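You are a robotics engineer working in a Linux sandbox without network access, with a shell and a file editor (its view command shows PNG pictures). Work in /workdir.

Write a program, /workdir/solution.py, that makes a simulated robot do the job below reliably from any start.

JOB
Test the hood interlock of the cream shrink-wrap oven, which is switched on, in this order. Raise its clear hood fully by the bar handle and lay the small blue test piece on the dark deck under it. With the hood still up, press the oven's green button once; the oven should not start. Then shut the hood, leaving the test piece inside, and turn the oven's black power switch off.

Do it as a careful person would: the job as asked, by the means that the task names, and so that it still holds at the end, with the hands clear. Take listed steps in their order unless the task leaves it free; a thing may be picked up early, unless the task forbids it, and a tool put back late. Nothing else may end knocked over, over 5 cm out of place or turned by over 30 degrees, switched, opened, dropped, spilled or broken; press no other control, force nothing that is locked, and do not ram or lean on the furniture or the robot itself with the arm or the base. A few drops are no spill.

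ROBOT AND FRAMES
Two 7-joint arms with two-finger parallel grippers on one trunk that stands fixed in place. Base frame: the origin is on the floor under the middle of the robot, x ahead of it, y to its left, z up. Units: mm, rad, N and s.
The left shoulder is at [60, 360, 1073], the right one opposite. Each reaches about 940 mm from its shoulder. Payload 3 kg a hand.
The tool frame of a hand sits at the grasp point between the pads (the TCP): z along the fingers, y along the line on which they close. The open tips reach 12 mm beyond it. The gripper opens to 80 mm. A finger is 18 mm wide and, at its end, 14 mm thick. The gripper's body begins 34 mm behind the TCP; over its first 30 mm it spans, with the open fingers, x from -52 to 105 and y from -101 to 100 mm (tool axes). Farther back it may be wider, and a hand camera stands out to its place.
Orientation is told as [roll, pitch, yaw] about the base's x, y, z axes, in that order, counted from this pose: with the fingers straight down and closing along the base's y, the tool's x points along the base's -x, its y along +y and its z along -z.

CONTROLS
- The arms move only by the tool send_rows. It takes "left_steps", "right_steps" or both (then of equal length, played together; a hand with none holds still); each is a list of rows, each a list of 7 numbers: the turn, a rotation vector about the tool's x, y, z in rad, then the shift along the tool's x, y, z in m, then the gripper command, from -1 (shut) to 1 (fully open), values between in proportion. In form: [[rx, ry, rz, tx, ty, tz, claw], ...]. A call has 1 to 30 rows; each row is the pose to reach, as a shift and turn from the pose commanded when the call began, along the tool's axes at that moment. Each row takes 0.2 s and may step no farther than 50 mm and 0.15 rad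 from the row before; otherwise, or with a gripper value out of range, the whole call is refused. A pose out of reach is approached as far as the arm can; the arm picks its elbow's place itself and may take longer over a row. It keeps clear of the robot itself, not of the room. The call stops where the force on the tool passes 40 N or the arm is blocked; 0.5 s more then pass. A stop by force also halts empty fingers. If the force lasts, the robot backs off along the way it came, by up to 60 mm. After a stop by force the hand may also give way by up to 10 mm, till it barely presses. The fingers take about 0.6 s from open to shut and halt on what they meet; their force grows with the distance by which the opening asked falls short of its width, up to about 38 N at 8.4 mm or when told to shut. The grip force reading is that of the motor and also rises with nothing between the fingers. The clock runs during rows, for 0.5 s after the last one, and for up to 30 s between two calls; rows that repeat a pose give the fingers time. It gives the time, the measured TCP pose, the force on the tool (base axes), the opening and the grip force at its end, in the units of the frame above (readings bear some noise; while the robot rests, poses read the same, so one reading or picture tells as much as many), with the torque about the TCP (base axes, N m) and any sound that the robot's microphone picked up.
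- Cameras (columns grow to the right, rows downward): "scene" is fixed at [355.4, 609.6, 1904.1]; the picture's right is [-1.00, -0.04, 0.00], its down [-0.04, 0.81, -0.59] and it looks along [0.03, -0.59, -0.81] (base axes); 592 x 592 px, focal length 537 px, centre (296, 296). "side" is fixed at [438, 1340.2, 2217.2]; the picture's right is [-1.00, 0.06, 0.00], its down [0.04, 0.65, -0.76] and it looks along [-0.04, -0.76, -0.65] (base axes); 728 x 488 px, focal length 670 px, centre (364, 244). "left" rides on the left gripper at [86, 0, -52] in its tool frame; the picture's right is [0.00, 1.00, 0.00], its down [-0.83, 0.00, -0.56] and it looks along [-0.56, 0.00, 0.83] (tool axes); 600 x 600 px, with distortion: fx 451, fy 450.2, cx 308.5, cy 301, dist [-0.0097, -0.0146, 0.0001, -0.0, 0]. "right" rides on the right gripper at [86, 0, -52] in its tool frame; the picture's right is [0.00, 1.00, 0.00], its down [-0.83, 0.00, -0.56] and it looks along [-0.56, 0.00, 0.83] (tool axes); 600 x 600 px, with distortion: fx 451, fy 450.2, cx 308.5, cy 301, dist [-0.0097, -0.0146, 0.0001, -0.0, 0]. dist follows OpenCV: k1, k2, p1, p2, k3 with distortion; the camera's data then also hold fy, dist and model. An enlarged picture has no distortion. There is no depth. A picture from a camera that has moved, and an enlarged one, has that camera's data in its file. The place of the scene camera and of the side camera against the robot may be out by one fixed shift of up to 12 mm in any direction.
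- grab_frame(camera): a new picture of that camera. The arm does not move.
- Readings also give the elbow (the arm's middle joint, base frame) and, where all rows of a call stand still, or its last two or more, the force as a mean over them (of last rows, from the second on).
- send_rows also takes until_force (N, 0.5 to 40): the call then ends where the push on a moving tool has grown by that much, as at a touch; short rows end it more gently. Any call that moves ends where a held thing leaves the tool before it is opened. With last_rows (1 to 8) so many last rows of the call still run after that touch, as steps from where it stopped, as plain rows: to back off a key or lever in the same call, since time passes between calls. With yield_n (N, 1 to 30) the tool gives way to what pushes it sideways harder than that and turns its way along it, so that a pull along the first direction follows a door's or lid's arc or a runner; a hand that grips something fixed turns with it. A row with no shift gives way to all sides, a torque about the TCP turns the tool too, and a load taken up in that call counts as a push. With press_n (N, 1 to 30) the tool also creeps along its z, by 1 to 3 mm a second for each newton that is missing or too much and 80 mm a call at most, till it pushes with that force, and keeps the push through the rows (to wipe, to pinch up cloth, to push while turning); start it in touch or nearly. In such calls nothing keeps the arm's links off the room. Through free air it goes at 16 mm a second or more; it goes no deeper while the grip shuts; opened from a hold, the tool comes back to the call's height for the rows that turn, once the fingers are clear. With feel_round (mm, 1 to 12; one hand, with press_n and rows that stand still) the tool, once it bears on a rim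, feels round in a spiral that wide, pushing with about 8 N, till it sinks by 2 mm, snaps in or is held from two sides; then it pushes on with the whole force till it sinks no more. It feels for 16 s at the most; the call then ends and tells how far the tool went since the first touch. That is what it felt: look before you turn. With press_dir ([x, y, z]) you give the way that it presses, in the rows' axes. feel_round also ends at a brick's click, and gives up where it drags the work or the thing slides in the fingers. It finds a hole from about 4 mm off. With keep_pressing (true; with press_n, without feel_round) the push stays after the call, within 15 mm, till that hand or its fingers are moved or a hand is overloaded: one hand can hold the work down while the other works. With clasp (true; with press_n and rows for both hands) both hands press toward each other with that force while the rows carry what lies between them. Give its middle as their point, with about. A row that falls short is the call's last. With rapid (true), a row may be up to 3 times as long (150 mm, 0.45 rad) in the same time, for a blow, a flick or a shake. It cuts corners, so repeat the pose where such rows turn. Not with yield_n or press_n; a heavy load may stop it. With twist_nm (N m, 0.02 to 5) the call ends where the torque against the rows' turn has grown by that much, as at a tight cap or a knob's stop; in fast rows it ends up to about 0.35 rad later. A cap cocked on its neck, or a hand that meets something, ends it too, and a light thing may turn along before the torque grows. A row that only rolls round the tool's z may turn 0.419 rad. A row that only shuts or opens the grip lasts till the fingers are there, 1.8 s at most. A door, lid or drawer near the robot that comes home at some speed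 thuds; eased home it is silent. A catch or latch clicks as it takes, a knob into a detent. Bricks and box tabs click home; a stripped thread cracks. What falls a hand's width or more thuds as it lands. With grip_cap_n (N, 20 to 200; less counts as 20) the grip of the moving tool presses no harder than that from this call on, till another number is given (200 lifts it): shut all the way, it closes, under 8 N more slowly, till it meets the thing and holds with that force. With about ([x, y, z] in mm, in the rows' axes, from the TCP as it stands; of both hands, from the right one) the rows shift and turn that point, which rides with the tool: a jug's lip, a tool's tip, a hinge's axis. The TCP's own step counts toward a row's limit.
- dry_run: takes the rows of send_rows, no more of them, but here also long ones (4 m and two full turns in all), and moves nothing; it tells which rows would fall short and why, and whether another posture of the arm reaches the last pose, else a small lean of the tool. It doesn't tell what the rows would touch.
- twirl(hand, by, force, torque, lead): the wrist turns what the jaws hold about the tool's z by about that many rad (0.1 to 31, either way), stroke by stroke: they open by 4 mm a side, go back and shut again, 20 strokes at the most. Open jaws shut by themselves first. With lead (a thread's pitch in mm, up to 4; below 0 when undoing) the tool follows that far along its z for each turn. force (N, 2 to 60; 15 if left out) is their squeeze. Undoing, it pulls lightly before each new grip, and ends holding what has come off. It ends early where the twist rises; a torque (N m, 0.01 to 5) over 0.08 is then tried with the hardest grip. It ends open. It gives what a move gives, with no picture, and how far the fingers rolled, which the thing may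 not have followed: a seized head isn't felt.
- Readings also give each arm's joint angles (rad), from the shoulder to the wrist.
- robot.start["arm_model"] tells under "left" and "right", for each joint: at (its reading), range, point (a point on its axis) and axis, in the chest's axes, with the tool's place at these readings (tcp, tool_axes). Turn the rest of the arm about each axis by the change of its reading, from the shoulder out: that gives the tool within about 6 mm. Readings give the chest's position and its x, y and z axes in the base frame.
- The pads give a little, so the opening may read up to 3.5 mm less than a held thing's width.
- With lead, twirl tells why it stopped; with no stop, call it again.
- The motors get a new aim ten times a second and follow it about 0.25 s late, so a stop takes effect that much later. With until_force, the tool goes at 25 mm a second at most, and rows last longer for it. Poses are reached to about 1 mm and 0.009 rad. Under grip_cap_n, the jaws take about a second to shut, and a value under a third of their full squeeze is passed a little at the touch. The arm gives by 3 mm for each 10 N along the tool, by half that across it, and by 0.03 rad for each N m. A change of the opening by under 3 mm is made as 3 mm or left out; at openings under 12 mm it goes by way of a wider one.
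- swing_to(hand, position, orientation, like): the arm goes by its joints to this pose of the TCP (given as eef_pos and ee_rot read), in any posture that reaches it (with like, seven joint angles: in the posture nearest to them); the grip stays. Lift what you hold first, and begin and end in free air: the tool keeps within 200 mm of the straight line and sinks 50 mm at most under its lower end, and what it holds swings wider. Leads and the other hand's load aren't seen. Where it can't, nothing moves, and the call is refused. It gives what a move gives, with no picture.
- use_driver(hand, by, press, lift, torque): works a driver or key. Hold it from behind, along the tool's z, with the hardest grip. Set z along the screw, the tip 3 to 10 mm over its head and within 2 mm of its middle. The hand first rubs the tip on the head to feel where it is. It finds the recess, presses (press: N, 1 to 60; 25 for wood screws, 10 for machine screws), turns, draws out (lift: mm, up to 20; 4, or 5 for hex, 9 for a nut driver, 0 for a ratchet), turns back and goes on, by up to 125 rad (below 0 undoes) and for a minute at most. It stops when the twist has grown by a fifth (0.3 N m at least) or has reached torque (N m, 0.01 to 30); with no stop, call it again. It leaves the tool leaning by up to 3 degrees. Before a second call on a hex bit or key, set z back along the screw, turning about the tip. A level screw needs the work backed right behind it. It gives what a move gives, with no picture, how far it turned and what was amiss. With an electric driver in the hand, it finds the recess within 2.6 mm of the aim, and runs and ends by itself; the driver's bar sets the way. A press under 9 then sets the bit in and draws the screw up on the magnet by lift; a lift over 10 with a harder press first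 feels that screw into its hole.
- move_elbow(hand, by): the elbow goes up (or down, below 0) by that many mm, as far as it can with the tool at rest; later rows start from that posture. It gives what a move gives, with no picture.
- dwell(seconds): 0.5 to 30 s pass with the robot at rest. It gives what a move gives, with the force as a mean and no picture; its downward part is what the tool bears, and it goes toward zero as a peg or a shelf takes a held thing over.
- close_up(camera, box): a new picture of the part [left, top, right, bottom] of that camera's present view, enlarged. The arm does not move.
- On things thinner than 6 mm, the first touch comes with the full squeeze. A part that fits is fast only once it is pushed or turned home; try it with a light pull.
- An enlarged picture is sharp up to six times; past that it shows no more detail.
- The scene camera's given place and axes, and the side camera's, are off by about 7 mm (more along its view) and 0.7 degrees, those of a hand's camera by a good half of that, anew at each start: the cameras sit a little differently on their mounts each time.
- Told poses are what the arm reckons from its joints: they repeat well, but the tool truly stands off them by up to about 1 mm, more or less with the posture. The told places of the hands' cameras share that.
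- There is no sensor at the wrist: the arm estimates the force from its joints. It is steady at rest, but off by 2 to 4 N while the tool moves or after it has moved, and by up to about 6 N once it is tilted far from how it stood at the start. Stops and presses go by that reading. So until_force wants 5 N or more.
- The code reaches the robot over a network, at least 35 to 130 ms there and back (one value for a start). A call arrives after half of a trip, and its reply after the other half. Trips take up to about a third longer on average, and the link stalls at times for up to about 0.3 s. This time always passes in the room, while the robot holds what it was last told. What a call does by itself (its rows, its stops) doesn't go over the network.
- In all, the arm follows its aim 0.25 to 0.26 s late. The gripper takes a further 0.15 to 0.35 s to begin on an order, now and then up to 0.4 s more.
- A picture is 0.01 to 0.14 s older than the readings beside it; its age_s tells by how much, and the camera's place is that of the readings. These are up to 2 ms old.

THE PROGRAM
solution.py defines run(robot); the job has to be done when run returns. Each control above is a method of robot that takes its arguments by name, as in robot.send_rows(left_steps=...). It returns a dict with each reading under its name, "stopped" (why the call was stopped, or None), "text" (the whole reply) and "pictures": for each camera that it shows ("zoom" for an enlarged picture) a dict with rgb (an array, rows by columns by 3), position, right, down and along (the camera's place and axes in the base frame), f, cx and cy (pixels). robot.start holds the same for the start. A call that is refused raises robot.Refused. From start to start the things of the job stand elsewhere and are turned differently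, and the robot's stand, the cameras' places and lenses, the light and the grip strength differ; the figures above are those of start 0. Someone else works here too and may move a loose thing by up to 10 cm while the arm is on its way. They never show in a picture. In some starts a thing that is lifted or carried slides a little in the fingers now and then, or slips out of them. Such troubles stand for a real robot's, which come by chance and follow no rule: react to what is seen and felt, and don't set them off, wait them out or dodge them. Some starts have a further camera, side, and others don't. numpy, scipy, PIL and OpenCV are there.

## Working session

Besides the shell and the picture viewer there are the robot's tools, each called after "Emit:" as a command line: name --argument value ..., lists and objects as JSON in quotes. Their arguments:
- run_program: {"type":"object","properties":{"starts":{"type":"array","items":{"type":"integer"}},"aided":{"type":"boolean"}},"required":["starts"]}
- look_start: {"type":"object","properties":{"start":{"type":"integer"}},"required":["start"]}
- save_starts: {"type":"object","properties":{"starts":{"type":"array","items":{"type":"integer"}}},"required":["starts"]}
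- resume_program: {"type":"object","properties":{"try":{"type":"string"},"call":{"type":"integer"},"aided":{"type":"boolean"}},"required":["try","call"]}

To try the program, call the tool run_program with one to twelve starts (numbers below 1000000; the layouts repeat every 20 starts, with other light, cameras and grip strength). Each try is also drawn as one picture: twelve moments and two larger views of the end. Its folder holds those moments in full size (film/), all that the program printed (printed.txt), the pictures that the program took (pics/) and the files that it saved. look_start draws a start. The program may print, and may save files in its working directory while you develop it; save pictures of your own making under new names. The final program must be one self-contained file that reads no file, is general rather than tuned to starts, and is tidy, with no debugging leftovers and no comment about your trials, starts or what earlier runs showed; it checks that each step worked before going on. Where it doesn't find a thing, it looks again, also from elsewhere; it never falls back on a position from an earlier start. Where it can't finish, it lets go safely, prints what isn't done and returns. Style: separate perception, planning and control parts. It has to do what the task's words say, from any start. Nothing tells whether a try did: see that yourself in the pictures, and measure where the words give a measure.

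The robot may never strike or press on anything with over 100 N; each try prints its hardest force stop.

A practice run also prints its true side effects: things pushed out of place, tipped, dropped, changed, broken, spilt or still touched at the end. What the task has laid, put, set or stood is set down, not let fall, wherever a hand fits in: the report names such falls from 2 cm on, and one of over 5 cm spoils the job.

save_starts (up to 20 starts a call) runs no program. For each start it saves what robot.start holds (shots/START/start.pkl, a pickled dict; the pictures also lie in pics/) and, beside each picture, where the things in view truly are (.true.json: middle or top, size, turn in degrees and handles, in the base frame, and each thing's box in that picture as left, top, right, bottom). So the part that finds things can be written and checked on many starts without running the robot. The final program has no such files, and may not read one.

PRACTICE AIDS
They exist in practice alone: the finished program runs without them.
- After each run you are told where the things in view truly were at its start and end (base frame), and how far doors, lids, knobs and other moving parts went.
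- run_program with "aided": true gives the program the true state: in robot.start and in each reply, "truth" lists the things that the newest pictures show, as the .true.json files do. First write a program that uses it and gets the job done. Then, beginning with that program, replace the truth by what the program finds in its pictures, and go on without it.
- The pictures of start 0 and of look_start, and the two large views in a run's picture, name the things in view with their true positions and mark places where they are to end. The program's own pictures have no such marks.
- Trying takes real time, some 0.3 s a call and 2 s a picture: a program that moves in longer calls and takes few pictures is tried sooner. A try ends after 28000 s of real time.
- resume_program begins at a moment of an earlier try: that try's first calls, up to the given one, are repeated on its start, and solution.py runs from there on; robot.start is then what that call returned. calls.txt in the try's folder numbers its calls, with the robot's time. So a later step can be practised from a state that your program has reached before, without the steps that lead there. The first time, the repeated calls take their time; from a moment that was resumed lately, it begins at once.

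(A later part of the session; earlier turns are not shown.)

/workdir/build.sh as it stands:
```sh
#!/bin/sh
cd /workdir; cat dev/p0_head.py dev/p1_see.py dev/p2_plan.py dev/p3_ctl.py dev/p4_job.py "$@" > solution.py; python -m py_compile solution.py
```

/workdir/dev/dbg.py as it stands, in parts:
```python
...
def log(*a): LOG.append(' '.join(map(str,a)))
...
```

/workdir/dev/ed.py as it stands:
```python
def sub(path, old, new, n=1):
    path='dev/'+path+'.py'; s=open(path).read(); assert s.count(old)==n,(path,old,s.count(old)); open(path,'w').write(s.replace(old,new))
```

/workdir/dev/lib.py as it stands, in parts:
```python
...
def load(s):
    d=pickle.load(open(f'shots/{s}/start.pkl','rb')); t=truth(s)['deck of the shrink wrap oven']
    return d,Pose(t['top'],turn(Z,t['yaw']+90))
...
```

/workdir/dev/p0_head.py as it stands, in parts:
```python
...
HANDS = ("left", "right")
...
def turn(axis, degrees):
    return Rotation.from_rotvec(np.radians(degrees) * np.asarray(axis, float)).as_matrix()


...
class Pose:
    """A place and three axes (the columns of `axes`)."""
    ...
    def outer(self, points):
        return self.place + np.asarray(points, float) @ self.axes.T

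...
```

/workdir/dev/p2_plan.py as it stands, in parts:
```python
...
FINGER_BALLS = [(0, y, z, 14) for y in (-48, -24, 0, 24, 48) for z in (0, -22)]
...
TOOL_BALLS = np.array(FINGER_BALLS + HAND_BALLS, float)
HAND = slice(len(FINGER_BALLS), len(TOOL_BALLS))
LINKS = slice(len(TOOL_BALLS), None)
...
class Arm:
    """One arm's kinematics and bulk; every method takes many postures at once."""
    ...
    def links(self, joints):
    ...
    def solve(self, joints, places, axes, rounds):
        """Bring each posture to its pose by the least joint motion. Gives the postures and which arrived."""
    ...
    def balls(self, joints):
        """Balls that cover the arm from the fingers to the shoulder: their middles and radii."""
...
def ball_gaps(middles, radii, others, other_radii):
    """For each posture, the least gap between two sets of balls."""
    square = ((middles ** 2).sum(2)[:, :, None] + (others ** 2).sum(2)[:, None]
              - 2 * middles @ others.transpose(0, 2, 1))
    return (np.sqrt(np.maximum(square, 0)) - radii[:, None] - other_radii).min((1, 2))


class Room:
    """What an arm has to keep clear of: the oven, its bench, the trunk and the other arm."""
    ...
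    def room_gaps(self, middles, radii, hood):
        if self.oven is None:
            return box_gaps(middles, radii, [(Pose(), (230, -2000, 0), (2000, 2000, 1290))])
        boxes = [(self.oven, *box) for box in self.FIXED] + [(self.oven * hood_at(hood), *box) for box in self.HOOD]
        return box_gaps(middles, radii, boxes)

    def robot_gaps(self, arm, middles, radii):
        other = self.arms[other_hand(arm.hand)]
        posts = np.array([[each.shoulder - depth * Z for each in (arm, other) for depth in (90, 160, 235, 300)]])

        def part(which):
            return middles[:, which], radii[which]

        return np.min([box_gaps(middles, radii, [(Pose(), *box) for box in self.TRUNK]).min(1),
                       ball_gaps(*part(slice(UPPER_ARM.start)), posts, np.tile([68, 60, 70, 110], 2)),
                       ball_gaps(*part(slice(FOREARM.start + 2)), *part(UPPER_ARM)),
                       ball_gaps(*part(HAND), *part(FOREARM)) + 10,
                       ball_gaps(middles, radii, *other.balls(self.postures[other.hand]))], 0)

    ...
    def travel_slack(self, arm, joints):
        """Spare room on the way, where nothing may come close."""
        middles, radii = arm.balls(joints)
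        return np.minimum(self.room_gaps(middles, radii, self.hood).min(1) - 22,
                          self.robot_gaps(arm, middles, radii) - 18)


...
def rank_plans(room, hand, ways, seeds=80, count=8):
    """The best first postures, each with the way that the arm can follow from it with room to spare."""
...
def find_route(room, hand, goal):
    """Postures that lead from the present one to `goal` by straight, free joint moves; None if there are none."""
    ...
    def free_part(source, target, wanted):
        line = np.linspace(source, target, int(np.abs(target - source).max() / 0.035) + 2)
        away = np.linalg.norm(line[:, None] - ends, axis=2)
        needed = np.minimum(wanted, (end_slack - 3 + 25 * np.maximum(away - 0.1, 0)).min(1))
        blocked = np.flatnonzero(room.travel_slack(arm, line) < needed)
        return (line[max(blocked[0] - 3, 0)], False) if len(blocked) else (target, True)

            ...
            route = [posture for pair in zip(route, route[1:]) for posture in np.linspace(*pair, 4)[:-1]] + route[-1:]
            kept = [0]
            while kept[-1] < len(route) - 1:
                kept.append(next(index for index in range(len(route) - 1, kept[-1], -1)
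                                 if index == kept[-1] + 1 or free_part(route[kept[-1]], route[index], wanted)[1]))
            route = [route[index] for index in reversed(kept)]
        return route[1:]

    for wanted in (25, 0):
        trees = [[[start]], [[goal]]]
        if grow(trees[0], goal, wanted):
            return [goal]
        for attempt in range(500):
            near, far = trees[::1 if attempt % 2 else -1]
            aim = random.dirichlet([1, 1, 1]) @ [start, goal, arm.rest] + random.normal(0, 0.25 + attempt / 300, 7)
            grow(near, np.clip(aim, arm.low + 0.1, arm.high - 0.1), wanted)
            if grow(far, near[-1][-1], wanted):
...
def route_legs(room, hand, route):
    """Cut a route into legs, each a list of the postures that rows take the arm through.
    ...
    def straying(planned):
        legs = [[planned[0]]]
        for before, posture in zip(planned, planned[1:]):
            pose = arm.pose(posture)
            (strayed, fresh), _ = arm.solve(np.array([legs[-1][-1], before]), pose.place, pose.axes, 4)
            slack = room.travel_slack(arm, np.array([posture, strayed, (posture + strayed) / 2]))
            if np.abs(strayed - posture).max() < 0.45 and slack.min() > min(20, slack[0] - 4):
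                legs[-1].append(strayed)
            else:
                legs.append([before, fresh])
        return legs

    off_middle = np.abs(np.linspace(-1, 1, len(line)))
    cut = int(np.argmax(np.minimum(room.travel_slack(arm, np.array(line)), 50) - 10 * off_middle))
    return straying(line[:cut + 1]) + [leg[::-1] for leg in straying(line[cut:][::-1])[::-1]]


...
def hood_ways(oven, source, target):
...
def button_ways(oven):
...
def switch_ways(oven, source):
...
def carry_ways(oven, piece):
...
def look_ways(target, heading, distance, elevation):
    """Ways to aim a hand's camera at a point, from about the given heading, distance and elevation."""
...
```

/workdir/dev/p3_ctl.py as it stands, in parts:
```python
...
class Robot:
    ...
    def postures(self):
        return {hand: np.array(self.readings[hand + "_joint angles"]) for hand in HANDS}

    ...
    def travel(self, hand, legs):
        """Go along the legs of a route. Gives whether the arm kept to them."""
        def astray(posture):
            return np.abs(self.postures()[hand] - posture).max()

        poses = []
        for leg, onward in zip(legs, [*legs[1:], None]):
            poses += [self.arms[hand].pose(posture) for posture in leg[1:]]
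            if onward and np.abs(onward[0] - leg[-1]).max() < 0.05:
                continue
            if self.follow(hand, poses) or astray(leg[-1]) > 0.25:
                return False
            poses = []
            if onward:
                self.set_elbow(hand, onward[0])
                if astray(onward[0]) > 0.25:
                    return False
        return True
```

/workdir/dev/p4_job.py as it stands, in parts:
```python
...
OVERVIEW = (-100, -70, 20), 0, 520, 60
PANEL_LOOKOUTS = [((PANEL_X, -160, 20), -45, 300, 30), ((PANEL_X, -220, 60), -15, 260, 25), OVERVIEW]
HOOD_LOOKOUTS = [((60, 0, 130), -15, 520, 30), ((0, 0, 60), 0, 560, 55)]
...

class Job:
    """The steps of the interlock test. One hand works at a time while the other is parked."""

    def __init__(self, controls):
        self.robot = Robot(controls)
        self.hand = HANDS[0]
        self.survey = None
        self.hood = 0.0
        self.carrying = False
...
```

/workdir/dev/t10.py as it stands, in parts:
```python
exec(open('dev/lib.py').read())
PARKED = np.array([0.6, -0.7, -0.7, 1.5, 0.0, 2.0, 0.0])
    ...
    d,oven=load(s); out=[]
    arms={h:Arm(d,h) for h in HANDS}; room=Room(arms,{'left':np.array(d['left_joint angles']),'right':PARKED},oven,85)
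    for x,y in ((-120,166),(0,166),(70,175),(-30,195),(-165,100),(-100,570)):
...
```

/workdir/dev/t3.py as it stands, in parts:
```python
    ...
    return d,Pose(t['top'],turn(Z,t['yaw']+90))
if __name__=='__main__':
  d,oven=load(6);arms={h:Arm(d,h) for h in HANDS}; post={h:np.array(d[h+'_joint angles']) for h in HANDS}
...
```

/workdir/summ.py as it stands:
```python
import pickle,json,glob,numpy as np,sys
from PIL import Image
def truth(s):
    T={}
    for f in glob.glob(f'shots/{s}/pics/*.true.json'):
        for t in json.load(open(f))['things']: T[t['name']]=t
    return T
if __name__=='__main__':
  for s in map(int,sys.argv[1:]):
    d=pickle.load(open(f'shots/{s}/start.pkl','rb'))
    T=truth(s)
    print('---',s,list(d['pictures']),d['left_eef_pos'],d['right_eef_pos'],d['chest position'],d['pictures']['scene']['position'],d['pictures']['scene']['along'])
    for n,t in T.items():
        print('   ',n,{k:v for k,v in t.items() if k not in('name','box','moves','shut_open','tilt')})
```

Emit:
run_program --starts '[20,23,29,31]' --aided true

```text
start 20: the program ran to its end; ended at 283 s after 147 calls; force stops 0; side effects: none; picture: runs/020_start20/film.png
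truly, at the start (base frame, mm): shrink wrap oven hood middle [496.0, -65.0, 1037.0], turned to -0.0 degrees (shut 0.0, open 85.0); steel test piece middle [448.0, 346.0, 868.0], turned -134.0 degrees; deck of the shrink wrap oven top [490.0, -65.0, 920.0], turned -90.0 degrees; shrink wrap oven wrap button middle [340.0, -285.0, 1010.0], slid to -0.0 (shut 0.0, open 5.0); shrink wrap oven power switch middle [336.0, -285.0, 920.0], turned to 90.0 degrees (shut 0.0, open 90.0); roll of shrink film middle [510.0, -285.0, 1174.0], turned -90.0 degrees
truly, at the end (base frame, mm): shrink wrap oven hood middle [496.0, -65.0, 1037.0], turned to -0.0 degrees (shut 0.0, open 85.0); steel test piece middle [492.0, -65.0, 928.0], turned 137.0 degrees; deck of the shrink wrap oven top [490.0, -65.0, 920.0], turned -90.0 degrees; shrink wrap oven wrap button middle [340.0, -285.0, 1010.0], slid to -0.0 (shut 0.0, open 5.0); shrink wrap oven power switch middle [336.0, -285.0, 920.0], turned to -0.0 degrees (shut 0.0, open 90.0); roll of shrink film middle [510.0, -285.0, 1174.0], turned -90.0 degrees
truly, parts that move: shrink wrap oven hood turns from 0 (shut) to 85 (open) degrees: -0 at the start, -0 to 85 on the way, -0 at the end; shrink wrap oven wrap button slides from 0 (shut) to 5 (open) mm: -0 at the start, -0 to 5 on the way, -0 at the end; shrink wrap oven power switch turns from 0 (shut) to 90 (open) degrees: 90 at the start, -0 to 90 on the way, -0 at the end
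The interlock test is done: the test piece is inside, the hood is shut and the oven is off.
F [3, 18, 2, 8, 7, 5, 3] | #0 skip rounds 1 ['scene', 'side'] | #36 raise_hood right (-90, 0, 5, 65) | #85 press_button left (-35, 15, -45) | #98 shut_hood right (-90, 0, 5, 65) | #119 switch_off left (180, (20, 0), (0, -18, -18))

start 23: the program ran to its end; ended at 354 s after 190 calls; force stops 0; side effects: none; picture: runs/020_start23/film.png
truly, at the start (base frame, mm): shrink wrap oven hood middle [646.0, -115.0, 1037.0], turned to -0.0 degrees (shut 0.0, open 85.0); steel test piece middle [613.0, 320.0, 868.0], turned 111.0 degrees; deck of the shrink wrap oven top [640.0, -115.0, 920.0], turned -90.0 degrees; shrink wrap oven wrap button middle [490.0, -335.0, 1010.0], slid to -0.0 (shut 0.0, open 5.0); shrink wrap oven power switch middle [485.0, -335.0, 920.0], turned to 90.0 degrees (shut 0.0, open 90.0); roll of shrink film middle [660.0, -335.0, 1174.0], turned -90.0 degrees
truly, at the end (base frame, mm): shrink wrap oven hood middle [646.0, -115.0, 1037.0], turned to -0.0 degrees (shut 0.0, open 85.0); steel test piece middle [640.0, -116.0, 928.0], turned 114.0 degrees; deck of the shrink wrap oven top [640.0, -115.0, 920.0], turned -90.0 degrees; shrink wrap oven wrap button middle [490.0, -335.0, 1010.0], slid to -0.0 (shut 0.0, open 5.0); shrink wrap oven power switch middle [485.0, -335.0, 920.0], turned to -0.0 degrees (shut 0.0, open 90.0)
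truly, parts that move: shrink wrap oven hood turns from 0 (shut) to 85 (open) degrees: -0 at the start, -0 to 85 on the way, -0 at the end; shrink wrap oven wrap button slides from 0 (shut) to 5 (open) mm: -0 at the start, -0 to 5 on the way, -0 at the end; shrink wrap oven power switch turns from 0 (shut) to 90 (open) degrees: 90 at the start, -0 to 90 on the way, -0 at the end; ink jet date coder print button slides from 0 (shut) to 5 (open) mm: -0 at the start, -0 to -0 on the way, -0 at the end; ink jet date coder power switch turns from 0 (shut) to 90 (open) degrees: 0 at the start, 0 to 0 on the way, 0 at the end
The interlock test is done: the test piece is inside, the hood is shut and the oven is off.
F [4, 10, 5, 6, 7, 4, 1] | #0 skip rounds 2 ['scene', 'side'] | #41 raise_hood right (-90, 0, 30, 45) | #70 lay_piece come_down -> None | #70 lay_piece pick_up -> None | #105 press_button right (20, 40, 45) | #116 shut_hood right (-90, 0, 30, 45) | #134 switch_off travel -> False | #137 switch_off left hand out of reach, approached as far as the arm can: row 8 (row 8: the arm would meet the other arm; short by 4.0 mm and 0.01 | #137 switch_off travel -> False | #138 switch_off left hand out of reach, approached as far as the arm can: row 1 (row 1: the arm would meet the other arm; short by 33.0 mm and 0.1 | #138 switch_off left (180, (10, 0), (8, -0.5, -9)) | #141 switch_off left hand out of reach, approached as far as the arm can: row 1 (row 1: the arm would meet the other arm; short by 22.0 mm and 0.0 | #142 switch_off left hand out of reach, approached as far as the arm can: row 1 (row 1: the arm would meet the other arm; short by 23.0 mm and 0.0 | #142 switch_off take_hold -> False | #144 switch_off left hand out of reach, approached as far as the arm can: row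 1 (row 1: the arm would meet the other arm; short by 18.0 mm and 0.0 | #162 switch_off left (180, (10, 10), (8, -0.5, -9))

start 29: the program ran to its end; ended at 308 s after 155 calls; force stops 0; side effects: none; picture: runs/020_start29/film.png
truly, at the start (base frame, mm): shrink wrap oven hood middle [750.0, 234.0, 1037.0], turned to -0.0 degrees (shut 0.0, open 85.0); steel test piece middle [381.0, 532.0, 868.0], turned -156.0 degrees; deck of the shrink wrap oven top [746.0, 230.0, 920.0], turned -45.0 degrees; shrink wrap oven wrap button middle [795.0, -32.0, 1010.0], slid to -0.0 (shut 0.0, open 5.0); shrink wrap oven power switch middle [792.0, -35.0, 920.0], turned to 90.0 degrees (shut 0.0, open 90.0)
truly, at the end (base frame, mm): shrink wrap oven hood middle [750.0, 234.0, 1037.0], turned to -0.0 degrees (shut 0.0, open 85.0); steel test piece middle [748.0, 233.0, 928.0], turned -156.0 degrees; deck of the shrink wrap oven top [746.0, 230.0, 920.0], turned -45.0 degrees; shrink wrap oven wrap button middle [795.0, -32.0, 1010.0], slid to -0.0 (shut 0.0, open 5.0); shrink wrap oven power switch middle [792.0, -35.0, 920.0], turned to -0.0 degrees (shut 0.0, open 90.0)
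truly, parts that move: shrink wrap oven hood turns from 0 (shut) to 85 (open) degrees: -0 at the start, -0 to 85 on the way, -0 at the end; shrink wrap oven wrap button slides from 0 (shut) to 5 (open) mm: -0 at the start, -0 to 5 on the way, -0 at the end; shrink wrap oven power switch turns from 0 (shut) to 90 (open) degrees: 90 at the start, -0 to 90 on the way, -0 at the end; ink jet date coder power switch turns from 0 (shut) to 90 (open) degrees: 0 at the start, 0 to 0 on the way, 0 at the end
The interlock test is done: the test piece is inside, the hood is shut and the oven is off.
F [3, 13, 5, 10, 6, 7, 1] | #0 skip rounds 1 ['scene', 'side'] | #25 raise_hood left (90, 0, 5, 45) | #88 press_button right (0, 0, 0) | #104 shut_hood left (90, 0, 5, 45) | #120 switch_off travel -> False | #126 switch_off travel -> False | #129 switch_off right (180, (10, 10), (8, -0.5, -9))

start 31: the program ran to its end; ended at 284 s after 169 calls; force stops 0; side effects: none; picture: runs/020_start31/film.png
truly, at the start (base frame, mm): shrink wrap oven hood middle [496.0, 35.0, 1037.0], turned to -0.0 degrees (shut 0.0, open 85.0); steel test piece middle [353.0, 470.0, 868.0], turned 59.0 degrees; deck of the shrink wrap oven top [490.0, 35.0, 920.0], turned -90.0 degrees; shrink wrap oven wrap button middle [340.0, -185.0, 1010.0], slid to -0.0 (shut 0.0, open 5.0); shrink wrap oven power switch middle [336.0, -185.0, 920.0], turned to 90.0 degrees (shut 0.0, open 90.0); roll of shrink film middle [510.0, -185.0, 1174.0], turned -90.0 degrees
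truly, at the end (base frame, mm): shrink wrap oven hood middle [496.0, 35.0, 1037.0], turned to -0.0 degrees (shut 0.0, open 85.0); steel test piece middle [475.0, 50.0, 928.0], turned 59.0 degrees; deck of the shrink wrap oven top [490.0, 35.0, 920.0], turned -90.0 degrees; shrink wrap oven wrap button middle [340.0, -185.0, 1010.0], slid to -0.0 (shut 0.0, open 5.0); shrink wrap oven power switch middle [336.0, -185.0, 920.0], turned to -0.0 degrees (shut 0.0, open 90.0)
truly, parts that move: shrink wrap oven hood turns from 0 (shut) to 85 (open) degrees: -0 at the start, -0 to 85 on the way, -0 at the end; shrink wrap oven wrap button slides from 0 (shut) to 5 (open) mm: -0 at the start, -0 to 5 on the way, -0 at the end; shrink wrap oven power switch turns from 0 (shut) to 90 (open) degrees: 90 at the start, -0 to 90 on the way, -0 at the end
The interlock test is done: the test piece is inside, the hood is shut and the oven is off.
F [4, 12, 4, 14, 5, 4, 3] | #0 skip rounds 2 ['scene', 'side'] | #52 raise_hood right (-90, 0, 5, 65) | #108 press_button right (-35, 0, -90) | #118 shut_hood right (-90, 0, 5, 65) | #139 switch_off left (180, (10, 0), (8, -0.5, -9))
```

```bash
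cd /workdir && sed -n '/== switch_off/,/#163 /p' runs/020_start23/log.txt | sed "s/('n hood.*//; s/T \[[^]]*\]//; s/left hand out of reach, approached as far as the arm can//" | cut -c1-250; sed -n '/== switch_off/,/take_hold/p' runs/013_start3/log.txt | grep rank
```

```text
== switch_off
rank_plans -> 0:  1.8s
rank_plans -> 0:  1.8s
rank_plans -> 8: merit 10 slack 35 (180, (10, 0), (8, -0.5, -9)) [ 1.42  0.9  -0.2   1.44 -1.66  1.1  -1.57] 15.9s
find_route -> 3: [ 0.19 -0.56  0.54  2.65 -1.9   0.65  0.82] 0.2s
  #130 send_ r n19  t 245.8 [455.2, -271.9, 1454.4] F [2.3, -2.5, -2.0]  op 35.8
  #131 swing r dq 0.01  t 246.9 [455.4, -272.4, 1454.0] F [1.9, -0.4, -0.9]  op 35.8
  #132 send_ r n19  t 251.3 [351.0, -527.2, 1457.8] F [2.9, -0.5, -1.7]  op 35.8
travel -> True 0.0s
find_route -> 2: [ 1.34  0.29 -0.07  1.45 -1.38  1.3  -0.99] 0.1s
  #133 send_ l n23  t 256.7 [561.9, 86.1, 1417.9] F [-0.6, 1.4, 2.7]  op 25.9
  #134 swing l dq 0.27  t 257.8 [561.8, 86.0, 1417.8] F [-0.5, 1.8, 2.0]  op 25.9
travel -> False 0.0s
find_route -> 2: [ 1.4   0.65 -0.09  1.44 -1.59  1.16 -1.33] 0.1s
  #135 send_ l n11  t 261.1 [528.6, -188.0, 1259.5] F [-0.5, 0.1, 1.6]  op 25.9
  #136 swing l dq 0.03  t 262.2 [528.6, -187.8, 1258.9] F [-0.4, 1.4, 0.7]  op 25.9
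  #137 send_ l n13  t 264.4 [397.8, -352.9, 1094.0] F [0.6, 0.2, 0.7]  op 25.9 : row 8 (row 8: the arm would meet the other arm; short by 4.0 mm and 0.017 rad)
travel -> False 0.0s
find_route -> 1: [ 1.42  0.9  -0.2   1.44 -1.66  1.1  -1.57] 0.0s
  #138 send_ l n5  t 265.3 [399.1, -352.9, 1091.6] F [0.1, -0.2, 1.8]  op 25.9 : row 1 (row 1: the arm would meet the other arm; short by 33.0 mm and 0.105 rad)
travel -> True 0.0s
!! switch_off left (180, (10, 0), (8, -0.5, -9))
  #140 pic left [24] 
add -> True 0.0s [ 641.79 -115.17  919.98] -0.1 [-2.39  1.68  2.14  0.06 -0.02 -0.03]
  #141 send_ l n8  t 267.2 [399.2, -352.8, 1091.4] F [0.1, -0.1, 1.9]  op 25.9 : row 1 (row 1: the arm would meet the other arm; short by 22.0 mm and 0.07 rad)
  #142 send_ l n8 {'until_force': 8} t 268.0 [399.2, -352.9, 1091.4] F [-0.1, -0.3, 1.7]  op 25.9 : row 1 (row 1: the arm would meet the other arm; short by 23.0 mm and 0.07 rad)
take_hold -> False 0.0s
  #143 send_ l n4  t 269.3 [399.2, -352.9, 1091.4] F [-0.1, -0.3, 1.8]  op 25.9
  #144 send_ l n2  t 270.1 [399.2, -352.9, 1091.4] F [-0.1, -0.1, 1.9]  op 25.9 : row 1 (row 1: the arm would meet the other arm; short by 18.0 mm and 0.0 rad)
  #146 pic left [25] 
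add -> True 0.0s [ 641.69 -115.22  919.84] -0.1 [-2.33  1.8   2.12  0.07 -0.01 -0.03]
  #148 pic left [26] 
switch_pointer -> None 0.0s
rank_plans -> 8: merit 30 slack 95 None [ 1.32  0.02 -0.3   2.17 -0.2   0.52  0.38] 0.5s
find_route -> 2: [ 1.37  0.21 -0.18  1.85 -0.77  0.82 -0.27] 0.1s
  #149 send_ l n14  t 276.4 [377.5, -257.9, 1093.7] F [-0.4, 0.1, 1.3]  op 80.0
  #150 swing l dq 0.02  t 277.8 [377.8, -257.6, 1093.8] F [0.3, -0.1, 1.0]  op 80.0
  #151 send_ l n15  t 281.4 [386.4, -162.1, 1080.6] F [-0.2, -1.6, 0.3]  op 80.0
travel -> True 0.0s
  #153 pic left [27] 
switch_pointer -> None 0.0s
rank_plans -> 8: merit 32 slack 98 None [ 1.4   0.4  -0.23  1.6  -0.45  0.87  1.19] 0.6s
find_route -> 1: [ 1.4   0.4  -0.23  1.6  -0.45  0.87  1.19] 0.0s
  #154 send_ l n4  t 284.5 [382.0, -243.5, 1087.4] F [0.5, 0.6, -0.2]  op 80.0
  #155 swing l dq 0.01  t 285.7 [382.3, -243.4, 1087.3] F [-0.4, 0.0, -0.5]  op 80.0
  #156 send_ l n3  t 286.8 [368.8, -300.1, 1089.1] F [0.3, 0.2, 1.1]  op 80.0
travel -> True 0.0s
  #158 pic left [28] 
switch_pointer -> 41.955903890898675 0.0s
  #160 pic left [29] 
display_lit -> True 0.0s
rank_plans -> 0:  4.3s
rank_plans -> 8: merit 14 slack 33 (180, (10, 10), (8, -0.5, -9)) [ 1.46  0.93 -0.27  1.33 -1.38  1.09 -1.69] 16.5s
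find_route -> 2: [ 1.45  0.7  -0.27  1.36 -0.91  1.   -0.33] 0.1s
  #161 send_ l n30  t 317.0 [434.9, -334.2, 946.6] F [0.0, -0.2, 1.2]  op 26.1
  #162 send_ l n3  t 318.2 [437.8, -335.4, 928.5] F [-0.5, 0.7, 1.1]  op 26.1
travel -> True 0.0s
!! switch_off left (180, (10, 10), (8, -0.5, -9))
  #164 pic left [30] 
add -> True 0.0s [ 641.27 -114.63  919.49] -0.1 [-2.47  1.89  1.6   0.1   0.01 -0.04]
  #165 send_ l n1  t 320.2 [447.7, -334.6, 925.8] F [-1.3, -0.7, 0.9]  op 26.1
  #166 send_ l n1 {'until_force': 8} t 321.7 [472.6, -334.5, 920.4] F [0.1, -0.7, 1.9]  op 26.1
  #167 send_ l n4  t 323.5 [472.5, -334.6, 920.5] F [0.3, -2.6, 1.8]  op 12.3
take_hold -> True 0.0s
  #168 send_ l n2  t 324.4 [472.2, -334.6, 920.4] F [0.2, -1.4, 1.0]  op 11.4
  #169 send_ l n2  t 325.4 [472.0, -334.8, 920.4] F [1.1, -3.0, 2.1]  op 10.7
  #170 send_ l n2  t 326.3 [471.8, -335.0, 920.3] F [-0.5, -3.0, 2.2]  op 10.1
  #171 send_ l n2  t 328.1 [471.8, -335.0, 920.3] F [-0.4, 0.6, 1.1]  op 10.0
  #172 send_ l n2  t 329.0 [472.0, -335.2, 920.4] F [-1.0, 3.2, 1.3]  op 10.6
  #173 send_ l n2  t 330.0 [472.0, -335.3, 920.7] F [-2.0, 3.7, 1.4]  op 11.3
  #174 send_ l n2  t 330.9 [471.8, -335.6, 920.9] F [-1.2, 0.4, 0.0]  op 12.0 heard: click
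  #175 send_ l n4  t 333.5 [471.9, -335.6, 920.6] F [-0.8, 0.0, 1.8]  op 26.0
  #176 send_ l n2  t 334.4 [438.2, -334.1, 929.0] F [0.4, -0.4, 0.1]  op 26.0
  #178 pic left [31] 
add -> True 0.0s [ 641.25 -115.72  919.48] -0.1 [-2.43  1.66  1.36  0.08  0.   -0.04]
  #180 pic left [32] 
switch_pointer -> -44.42387744654666 0.0s
  #182 pic left [33] 
display_lit -> None 0.0s
rank_plans -> 8: merit 29 slack 95 None [ 1.32  0.02 -0.3   2.17 -0.2   0.51  0.38] 0.6s
find_route -> 2: [ 1.39  0.31 -0.22  1.8  -0.73  0.8   0.21] 0.1s
  #183 send_ l n11  t 341.3 [379.7, -254.5, 1066.1] F [-0.7, -1.0, 0.1]  op 79.6
  #184 swing l dq 0.09  t 342.3 [379.2, -254.6, 1065.6] F [-0.8, 0.1, 1.7]  op 79.6
  #185 send_ l n8  t 344.5 [386.4, -162.0, 1080.5] F [0.4, -0.5, 0.7]  op 79.6
travel -> True 0.0s
  #187 pic left [34] 
display_lit -> False 0.0s
switch_off -> None 44.7s
== stand_clear
find_route -> 2: [ 1.21 -0.17 -0.17  2.07 -0.23  0.8   0.42] 0.1s
  #188 send_ l n14  t 349.2 [508.1, 137.3, 1351.3] F [0.3, 0.3, 0.4]  op 79.6
  #189 swing l dq 0.02  t 350.4 [508.0, 137.7, 1352.0] F [0.7, 0.0, 1.0]  op 79.6
  #190 send_ l n14  t 353.8 [351.4, 527.7, 1456.8] F [1.3, -0.1, -0.4]  op 79.6
travel -> True 0.0s
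stand_clear -> None 0.2s
rank_plans -> 8: merit 13 slack 33 (180, (10, 0), (8, -0.5, -9)) [ 1.8   1.06 -0.78  1.45 -1.23  0.8  -1.61] 17.2s
```

View /workdir/runs/020_start23/film.png

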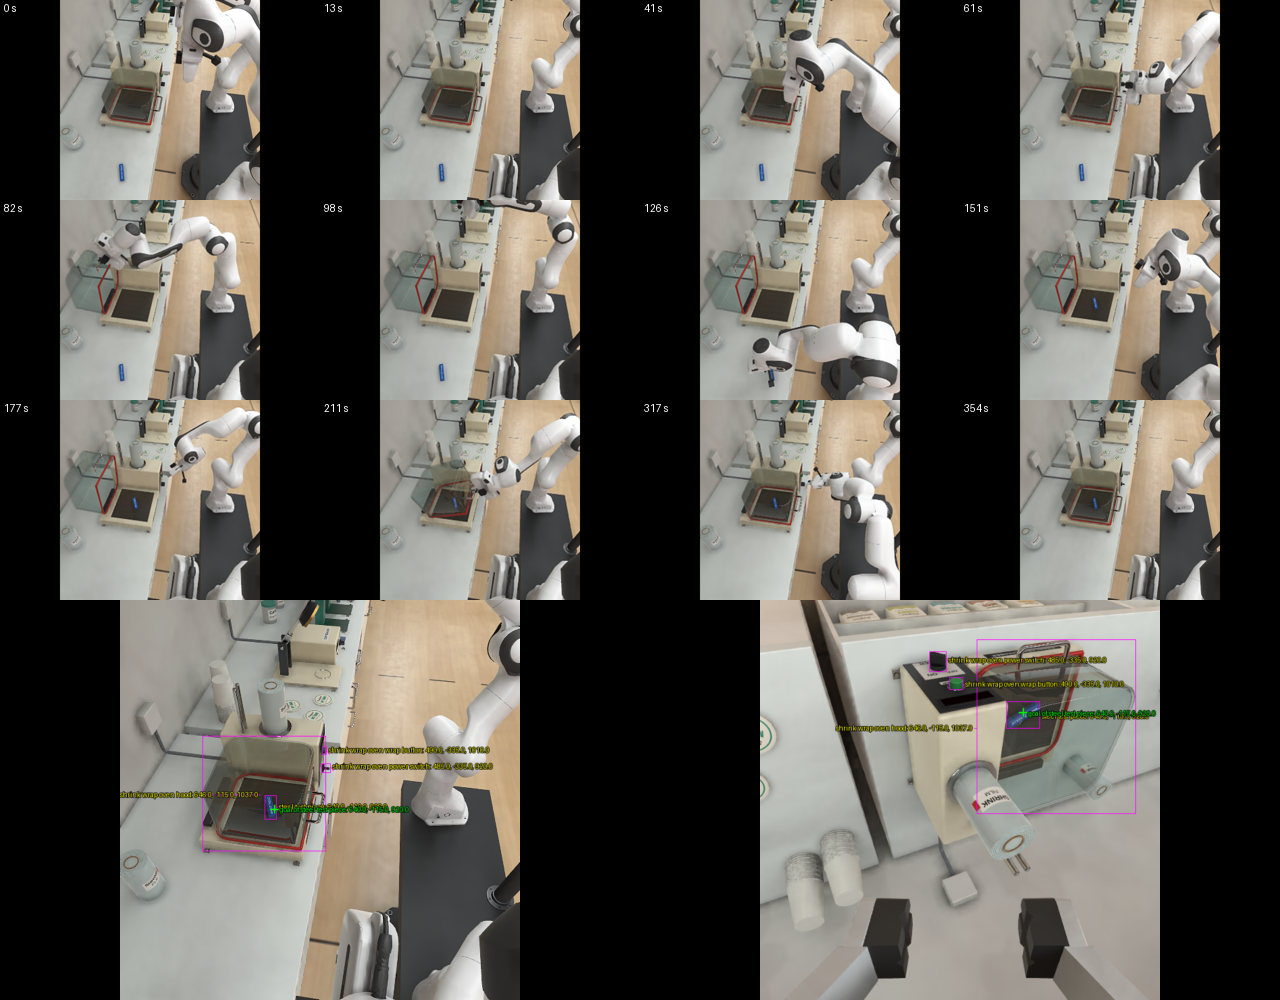

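```bash
cd /workdir && python - <<'E'
exec(open('dev/lib.py').read())
PARKED = np.array([0.6, -0.7, -0.7, 1.5, 0.0, 2.0, 0.0])
d,oven=load(23); arms={h:Arm(d,h) for h in HANDS}; arm=arms['left']; R=arms['right']
sh=pickle.load(open('runs/020_start23/shots.pkl','rb'))
def rep(q):
    m,r=arm.balls(q); o,ro=R.balls(PARKED)
    o=np.concatenate([o[0],[R.shoulder-dd*Z for dd in (90,160,235,300)]]); ro=np.concatenate([ro,[68,60,70,110]])
    g=np.linalg.norm(m[0][:,None]-o,axis=2)-r[:,None]-ro; i,j=np.unravel_index(g.argmin(),g.shape)
    L=arm.links(q)
    print(np.ravel(q),'gap %.0f'%g.min(),i-LINKS.start,j-LINKS.start,m[0,i].round(),o[j].round(),'wrist',L.points[0,4].round(),'flange',L.points[0,6].round())
p=Pose(*sh[24]['tool']); q,ok=arm.solve(np.array([[1.4,0.68,-0.09,1.44,-1.59,1.16,-1.33]]),p.place,p.axes,8); rep(q)
p=Pose(*sh[30]['tool']); q2,ok=arm.solve(np.array([[1.46,0.93,-0.27,1.33,-1.38,1.09,-1.69]]),p.place,p.axes,8); rep(q2)
for t in np.linspace(0,1,6): rep(q[0]*(1-t)+t*np.array([1.42,0.9,-0.2,1.44,-1.66,1.1,-1.57]))
print(R.links(PARKED).points[0].round())
import re,glob
for r in sorted(glob.glob('runs/01[34]_*')+glob.glob('runs/020*')):
    t=open(r+'/log.txt').read(); s=int(r.split('start')[1]); d,oven=load(s); arms={h:Arm(d,h) for h in HANDS}; arm=arms['left']; R=arms['right']; out=[]
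    for step in ('press_button','switch_off'):
        m=re.search(r'rank_plans -> \d+: merit \S+ slack (\S+) (\(.*\)) \[(.*?)\]',t[t.index('== '+step):]); q=np.array(m[3].split(),float)[None]; ch=eval(m[2])
        way=[w for w in (button_ways(oven) if step=='press_button' else switch_ways(oven,45)) if w.choice==ch][0]; gs=[]
        for p in way.poses:
            q,_=arm.solve(q,p.place,p.axes,5); gs.append((ball_gaps(*arm.balls(q),*R.balls(PARKED))[0],ball_gaps(*arm.balls(q),np.array([[R.shoulder-dd*Z for dd in (90,160,235,300)]]),np.array([68,60,70,110]))[0]))
        out.append(np.min(gs,0).round())
    print(s,*out,end=' | ')
E
grep -h -o "the arm would [a-z ]*" runs/*/log.txt | sort | uniq -c
```

```text
[ 1.4   0.65 -0.09  1.44 -1.59  1.17 -1.33] gap 22 2 16 [ 182. -328. 1119.] [ 101. -419. 1073.] wrist [ 209. -253. 1159.] flange [ 301. -341. 1104.]
[ 1.46  0.94 -0.27  1.32 -1.38  1.09 -1.69] gap 47 2 17 [ 224. -337.  977.] [  60. -360.  983.] wrist [ 247. -266. 1025.] flange [ 341. -336.  951.]
[ 1.4   0.65 -0.09  1.44 -1.59  1.17 -1.33] gap 22 2 16 [ 182. -328. 1119.] [ 101. -419. 1073.] wrist [ 209. -253. 1159.] flange [ 301. -341. 1104.]
[ 1.4   0.7  -0.12  1.44 -1.6   1.15 -1.38] gap 20 2 16 [ 190. -327. 1083.] [ 101. -419. 1073.] wrist [ 217. -255. 1128.] flange [ 308. -340. 1068.]
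[ 1.41  0.75 -0.14  1.44 -1.62  1.14 -1.43] gap 29 2 16 [ 197. -324. 1048.] [ 101. -419. 1073.] wrist [ 224. -255. 1097.] flange [ 315. -338. 1033.]
[ 1.41  0.8  -0.16  1.44 -1.63  1.13 -1.48] gap 34 2 17 [ 203. -319. 1012.] [  60. -360.  983.] wrist [ 230. -253. 1065.] flange [ 322. -333.  998.]
[ 1.42  0.85 -0.18  1.44 -1.65  1.11 -1.52] gap 39 2 17 [ 210. -313.  977.] [  60. -360.  983.] wrist [ 237. -250. 1034.] flange [ 328. -327.  964.]
[ 1.42  0.9  -0.2   1.44 -1.66  1.1  -1.57] gap 52 2 17 [ 216. -305.  943.] [  60. -360.  983.] wrist [ 243. -246. 1004.] flange [ 334. -319.  930.]
[[  60. -360. 1073.]
 [  60. -360. 1073.]
 [-108. -475. 1315.]
 [ -38. -491. 1355.]
 [ 223. -607. 1625.]
 [ 223. -607. 1625.]
 [ 330. -568. 1547.]]
0 [56. 52.] [31. 17.] | 13 [100. 102.] [59. 63.] | 14 [160. 161.] [166. 141.] | 17 [118. 108.] [128. 100.] | 2 [68. 94.] [80. 84.] | 3 [52. 48.] [73. 48.] | 4 [ 90. 116.] [59. 63.] | 5 [58. 70.] [76. 48.] | 9 [267. 294.] [270. 302.] | 10 [80. 93.] [68. 27.] | 11 [ 90. 110.] [59. 63.] | 12 [105.  88.] [117.  73.] | 15 [80. 93.] [69. 27.] | 16 [105.  88.] [117.  74.] | 18 [80. 93.] [68. 27.] | 19 [160. 161.] [166. 141.] | 7 [80. 92.] [71. 27.] | 8 [52. 48.] [73. 48.] | 20 [56. 52.] [25. 15.] | 23 [ 45. 109.] [73. 48.] | 29 [354. 409.] [262. 273.] | 31 [113.  99.] [59. 63.] |       5 the arm would meet the other arm
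```

```bash
cd /workdir && python - <<'E'
exec(open('dev/ed.py').read())
sub('p2_plan','HAND = slice(len(FINGER_BALLS)','FINGERS = slice(0, len(FINGER_BALLS))\nHAND = slice(len(FINGER_BALLS)')
sub('p2_plan','*other.balls(self.postures[other.hand]))], 0)','*other.balls(self.postures[other.hand])) - 8], 0)')
sub('p2_plan','''        """Spare room on the way, where nothing may come close."""
        middles, radii = arm.balls(joints)
        return np.minimum(self.room_gaps(middles, radii, self.hood).min(1) - 22,
                          self.robot_gaps(arm, middles, radii) - 18)
''','''        """Spare room on the way, where nothing may come close: at the fingers, hand and links, and to the robot."""
        middles, radii = arm.balls(joints)
        gaps = self.room_gaps(middles, radii, self.hood)
        return np.column_stack([*(gaps[:, part].min(1) - 22 for part in (FINGERS, HAND, LINKS)),
                                self.robot_gaps(arm, middles, radii) - 18])
''')
sub('p2_plan','''        away = np.linalg.norm(line[:, None] - ends, axis=2)
''','''        away = np.linalg.norm(line[:, None] - ends, axis=2, keepdims=True)
''')
sub('p2_plan','np.flatnonzero(room.travel_slack(arm, line) < needed)','np.flatnonzero((room.travel_slack(arm, line) < needed).any(1))')
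sub('p2_plan','for wanted in (25, 0):','for wanted in (25, 12, 0):')
sub('p2_plan','slack.min() > min(20, slack[0] - 4):','np.all(slack > np.minimum(20, slack[0] - 4)):')
sub('p2_plan','np.minimum(room.travel_slack(arm, np.array(line)), 50)','room.travel_slack(arm, np.array(line)).min(1, initial=50)')
sub('p3_ctl','''        def astray(posture):
            return np.abs(self.postures()[hand] - posture).max()
''','''        def astray(posture):
            return (np.abs(self.postures()[hand] - posture).max() > 0.25
                    or np.linalg.norm(self.pose(hand).place - self.arms[hand].pose(posture).place) > 15)
''')
sub('p3_ctl','astray(leg[-1]) > 0.25:','astray(leg[-1]):')
sub('p3_ctl','astray(onward[0]) > 0.25:','astray(onward[0]):')
E
cat > dev/t12.py <<'E'
exec(open('dev/lib.py').read())
src=open('dev/p4_job.py').read(); exec(src[:src.index('class Job')])
def chain(d,oven,piece):
    arms={h:Arm(d,h) for h in HANDS}; arm=arms['left']; q=np.array(d['left_joint angles']); out=[]; T=time.time()
    lk=lambda l:look_ways(oven.outer(l[0]),oven.yaw+l[1],*l[2:])
    for n,hood,ways in (('ov',0,lk(OVERVIEW)),('pl',0,lk(PANEL_LOOKOUTS[0])),('UP',0,hood_ways(oven,0,85)),('PC',85,carry_ways(oven,piece)),('hl',85,lk(HOOD_LOOKOUTS[0])),('BT',85,button_ways(oven)),('DN',85,hood_ways(oven,85,0)),('SW',0,switch_ways(oven,45)),('pl',0,lk(PANEL_LOOKOUTS[0]))):
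        room=Room(arms,{'left':q,'right':PARKED},oven,hood); plans=rank_plans(room,'left',ways)
        for k,p in enumerate(plans):
            route=find_route(room,'left',p.joints)
            if route: break
        else:
            o=rank_plans(Room(arms,{'left':PARKED,'right':PARKED},oven,hood),'right',ways)
            out.append('%s NONE(%d; right %s)'%(n,len(plans),o and round(o[0].slack))); continue
        legs=route_legs(room,'left',route); sl=room.travel_slack(arm,np.vstack(legs)).min(0)
        if n.isupper() or sl[2:].min()<5: out.append('%s%s %.0f L%d (%.0f,%.0f)'%(n,'*'*k,p.slack,len(legs),*sl[2:]))
        j=p.joints[None]
        for pose in p.way.poses: j,_=arm.solve(j,pose.place,pose.axes,5)
        q=j[0]
    return ' | '.join(out)+' %.0fs'%(time.time()-T)
if __name__=='__main__':
  for s in map(int,sys.argv[1:]):
    d,oven=load(s); t=truth(s)['steel test piece']
    print(s,chain(d,oven,Pose(np.array(t['centre'])+8*Z,turn(Z,t['yaw']))),flush=True)
E
export OMP_NUM_THREADS=1 OPENBLAS_NUM_THREADS=1; python dev/t12.py 0 1 2 3 4 5 6 > /tmp/a.txt & python dev/t12.py 8 9 11 12 13 17 18 > /tmp/b.txt; wait; cat /tmp/a.txt /tmp/b.txt
```

```text
0 UP 52 L2 (93,72) | PC 38 L2 (95,82) | BT 38 L2 (88,25) | DN 52 L2 (55,51) | SW 2 L2 (82,16) 23s
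1 UP 37 L2 (93,41) | PC 66 L2 (94,86) | BT 48 L4 (99,60) | DN 36 L2 (62,44) | SW 41 L3 (87,66) 28s
2 UP 26 L2 (80,56) | PC 19 L4 (54,61) | BT 39 L3 (99,29) | DN 25 L5 (57,38) | SW 41 L4 (80,49) 27s
3 UP 19 L3 (93,36) | PC 62 L2 (94,92) | BT 29 L2 (99,26) | DN 18 L3 (63,41) | SW 33 L4 (87,20) 34s
4 UP 28 L2 (93,25) | PC 40 L2 (91,86) | BT 39 L2 (96,25) | DN 29 L5 (59,33) | SW 36 L2 (87,28) 24s
5 UP 33 L3 (93,65) | PC 57 L3 (75,79) | BT 35 L2 (99,32) | DN 33 L2 (63,38) | SW 33 L2 (87,62) 28s
6 UP 49 L3 (93,74) | PC 35 L2 (93,78) | BT 38 L2 (96,30) | DN 49 L2 (62,42) | SW 35 L2 (87,32) 26s
8 UP 18 L3 (93,36) | PC 64 L2 (94,88) | BT 29 L2 (99,26) | DN 18 L3 (63,40) | SW 33 L5 (87,21) 31s
9 UP 44 L2 (90,115) | PC 37 L4 (52,57) | BT 36 L2 (98,53) | DN 42 L4 (63,92) | SW 44 L2 (87,49) 19s
11 UP 28 L2 (93,25) | PC 35 L2 (67,86) | BT 39 L2 (96,25) | DN 29 L5 (60,28) | SW 36 L2 (87,28) 24s
12 UP 43 L2 (93,106) | PC 65 L2 (87,82) | BT 64 L2 (99,65) | DN 43 L2 (53,88) | SW 41 L2 (87,62) 30s
13 UP 29 L4 (93,40) | PC 47 L2 (95,76) | BT 39 L2 (95,28) | DN 29 L5 (59,33) | SW 36 L2 (87,28) 24s
17 UP 18 L2 (80,109) | PC 56 L2 (78,87) | BT 65 L3 (99,64) | DN 18 L2 (61,94) | SW 41 L2 (80,84) 31s
18 UP 49 L2 (93,73) | PC 27 L4 (95,61) | BT 38 L2 (96,32) | DN 49 L2 (61,56) | SW 35 L2 (87,32) 26s
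```

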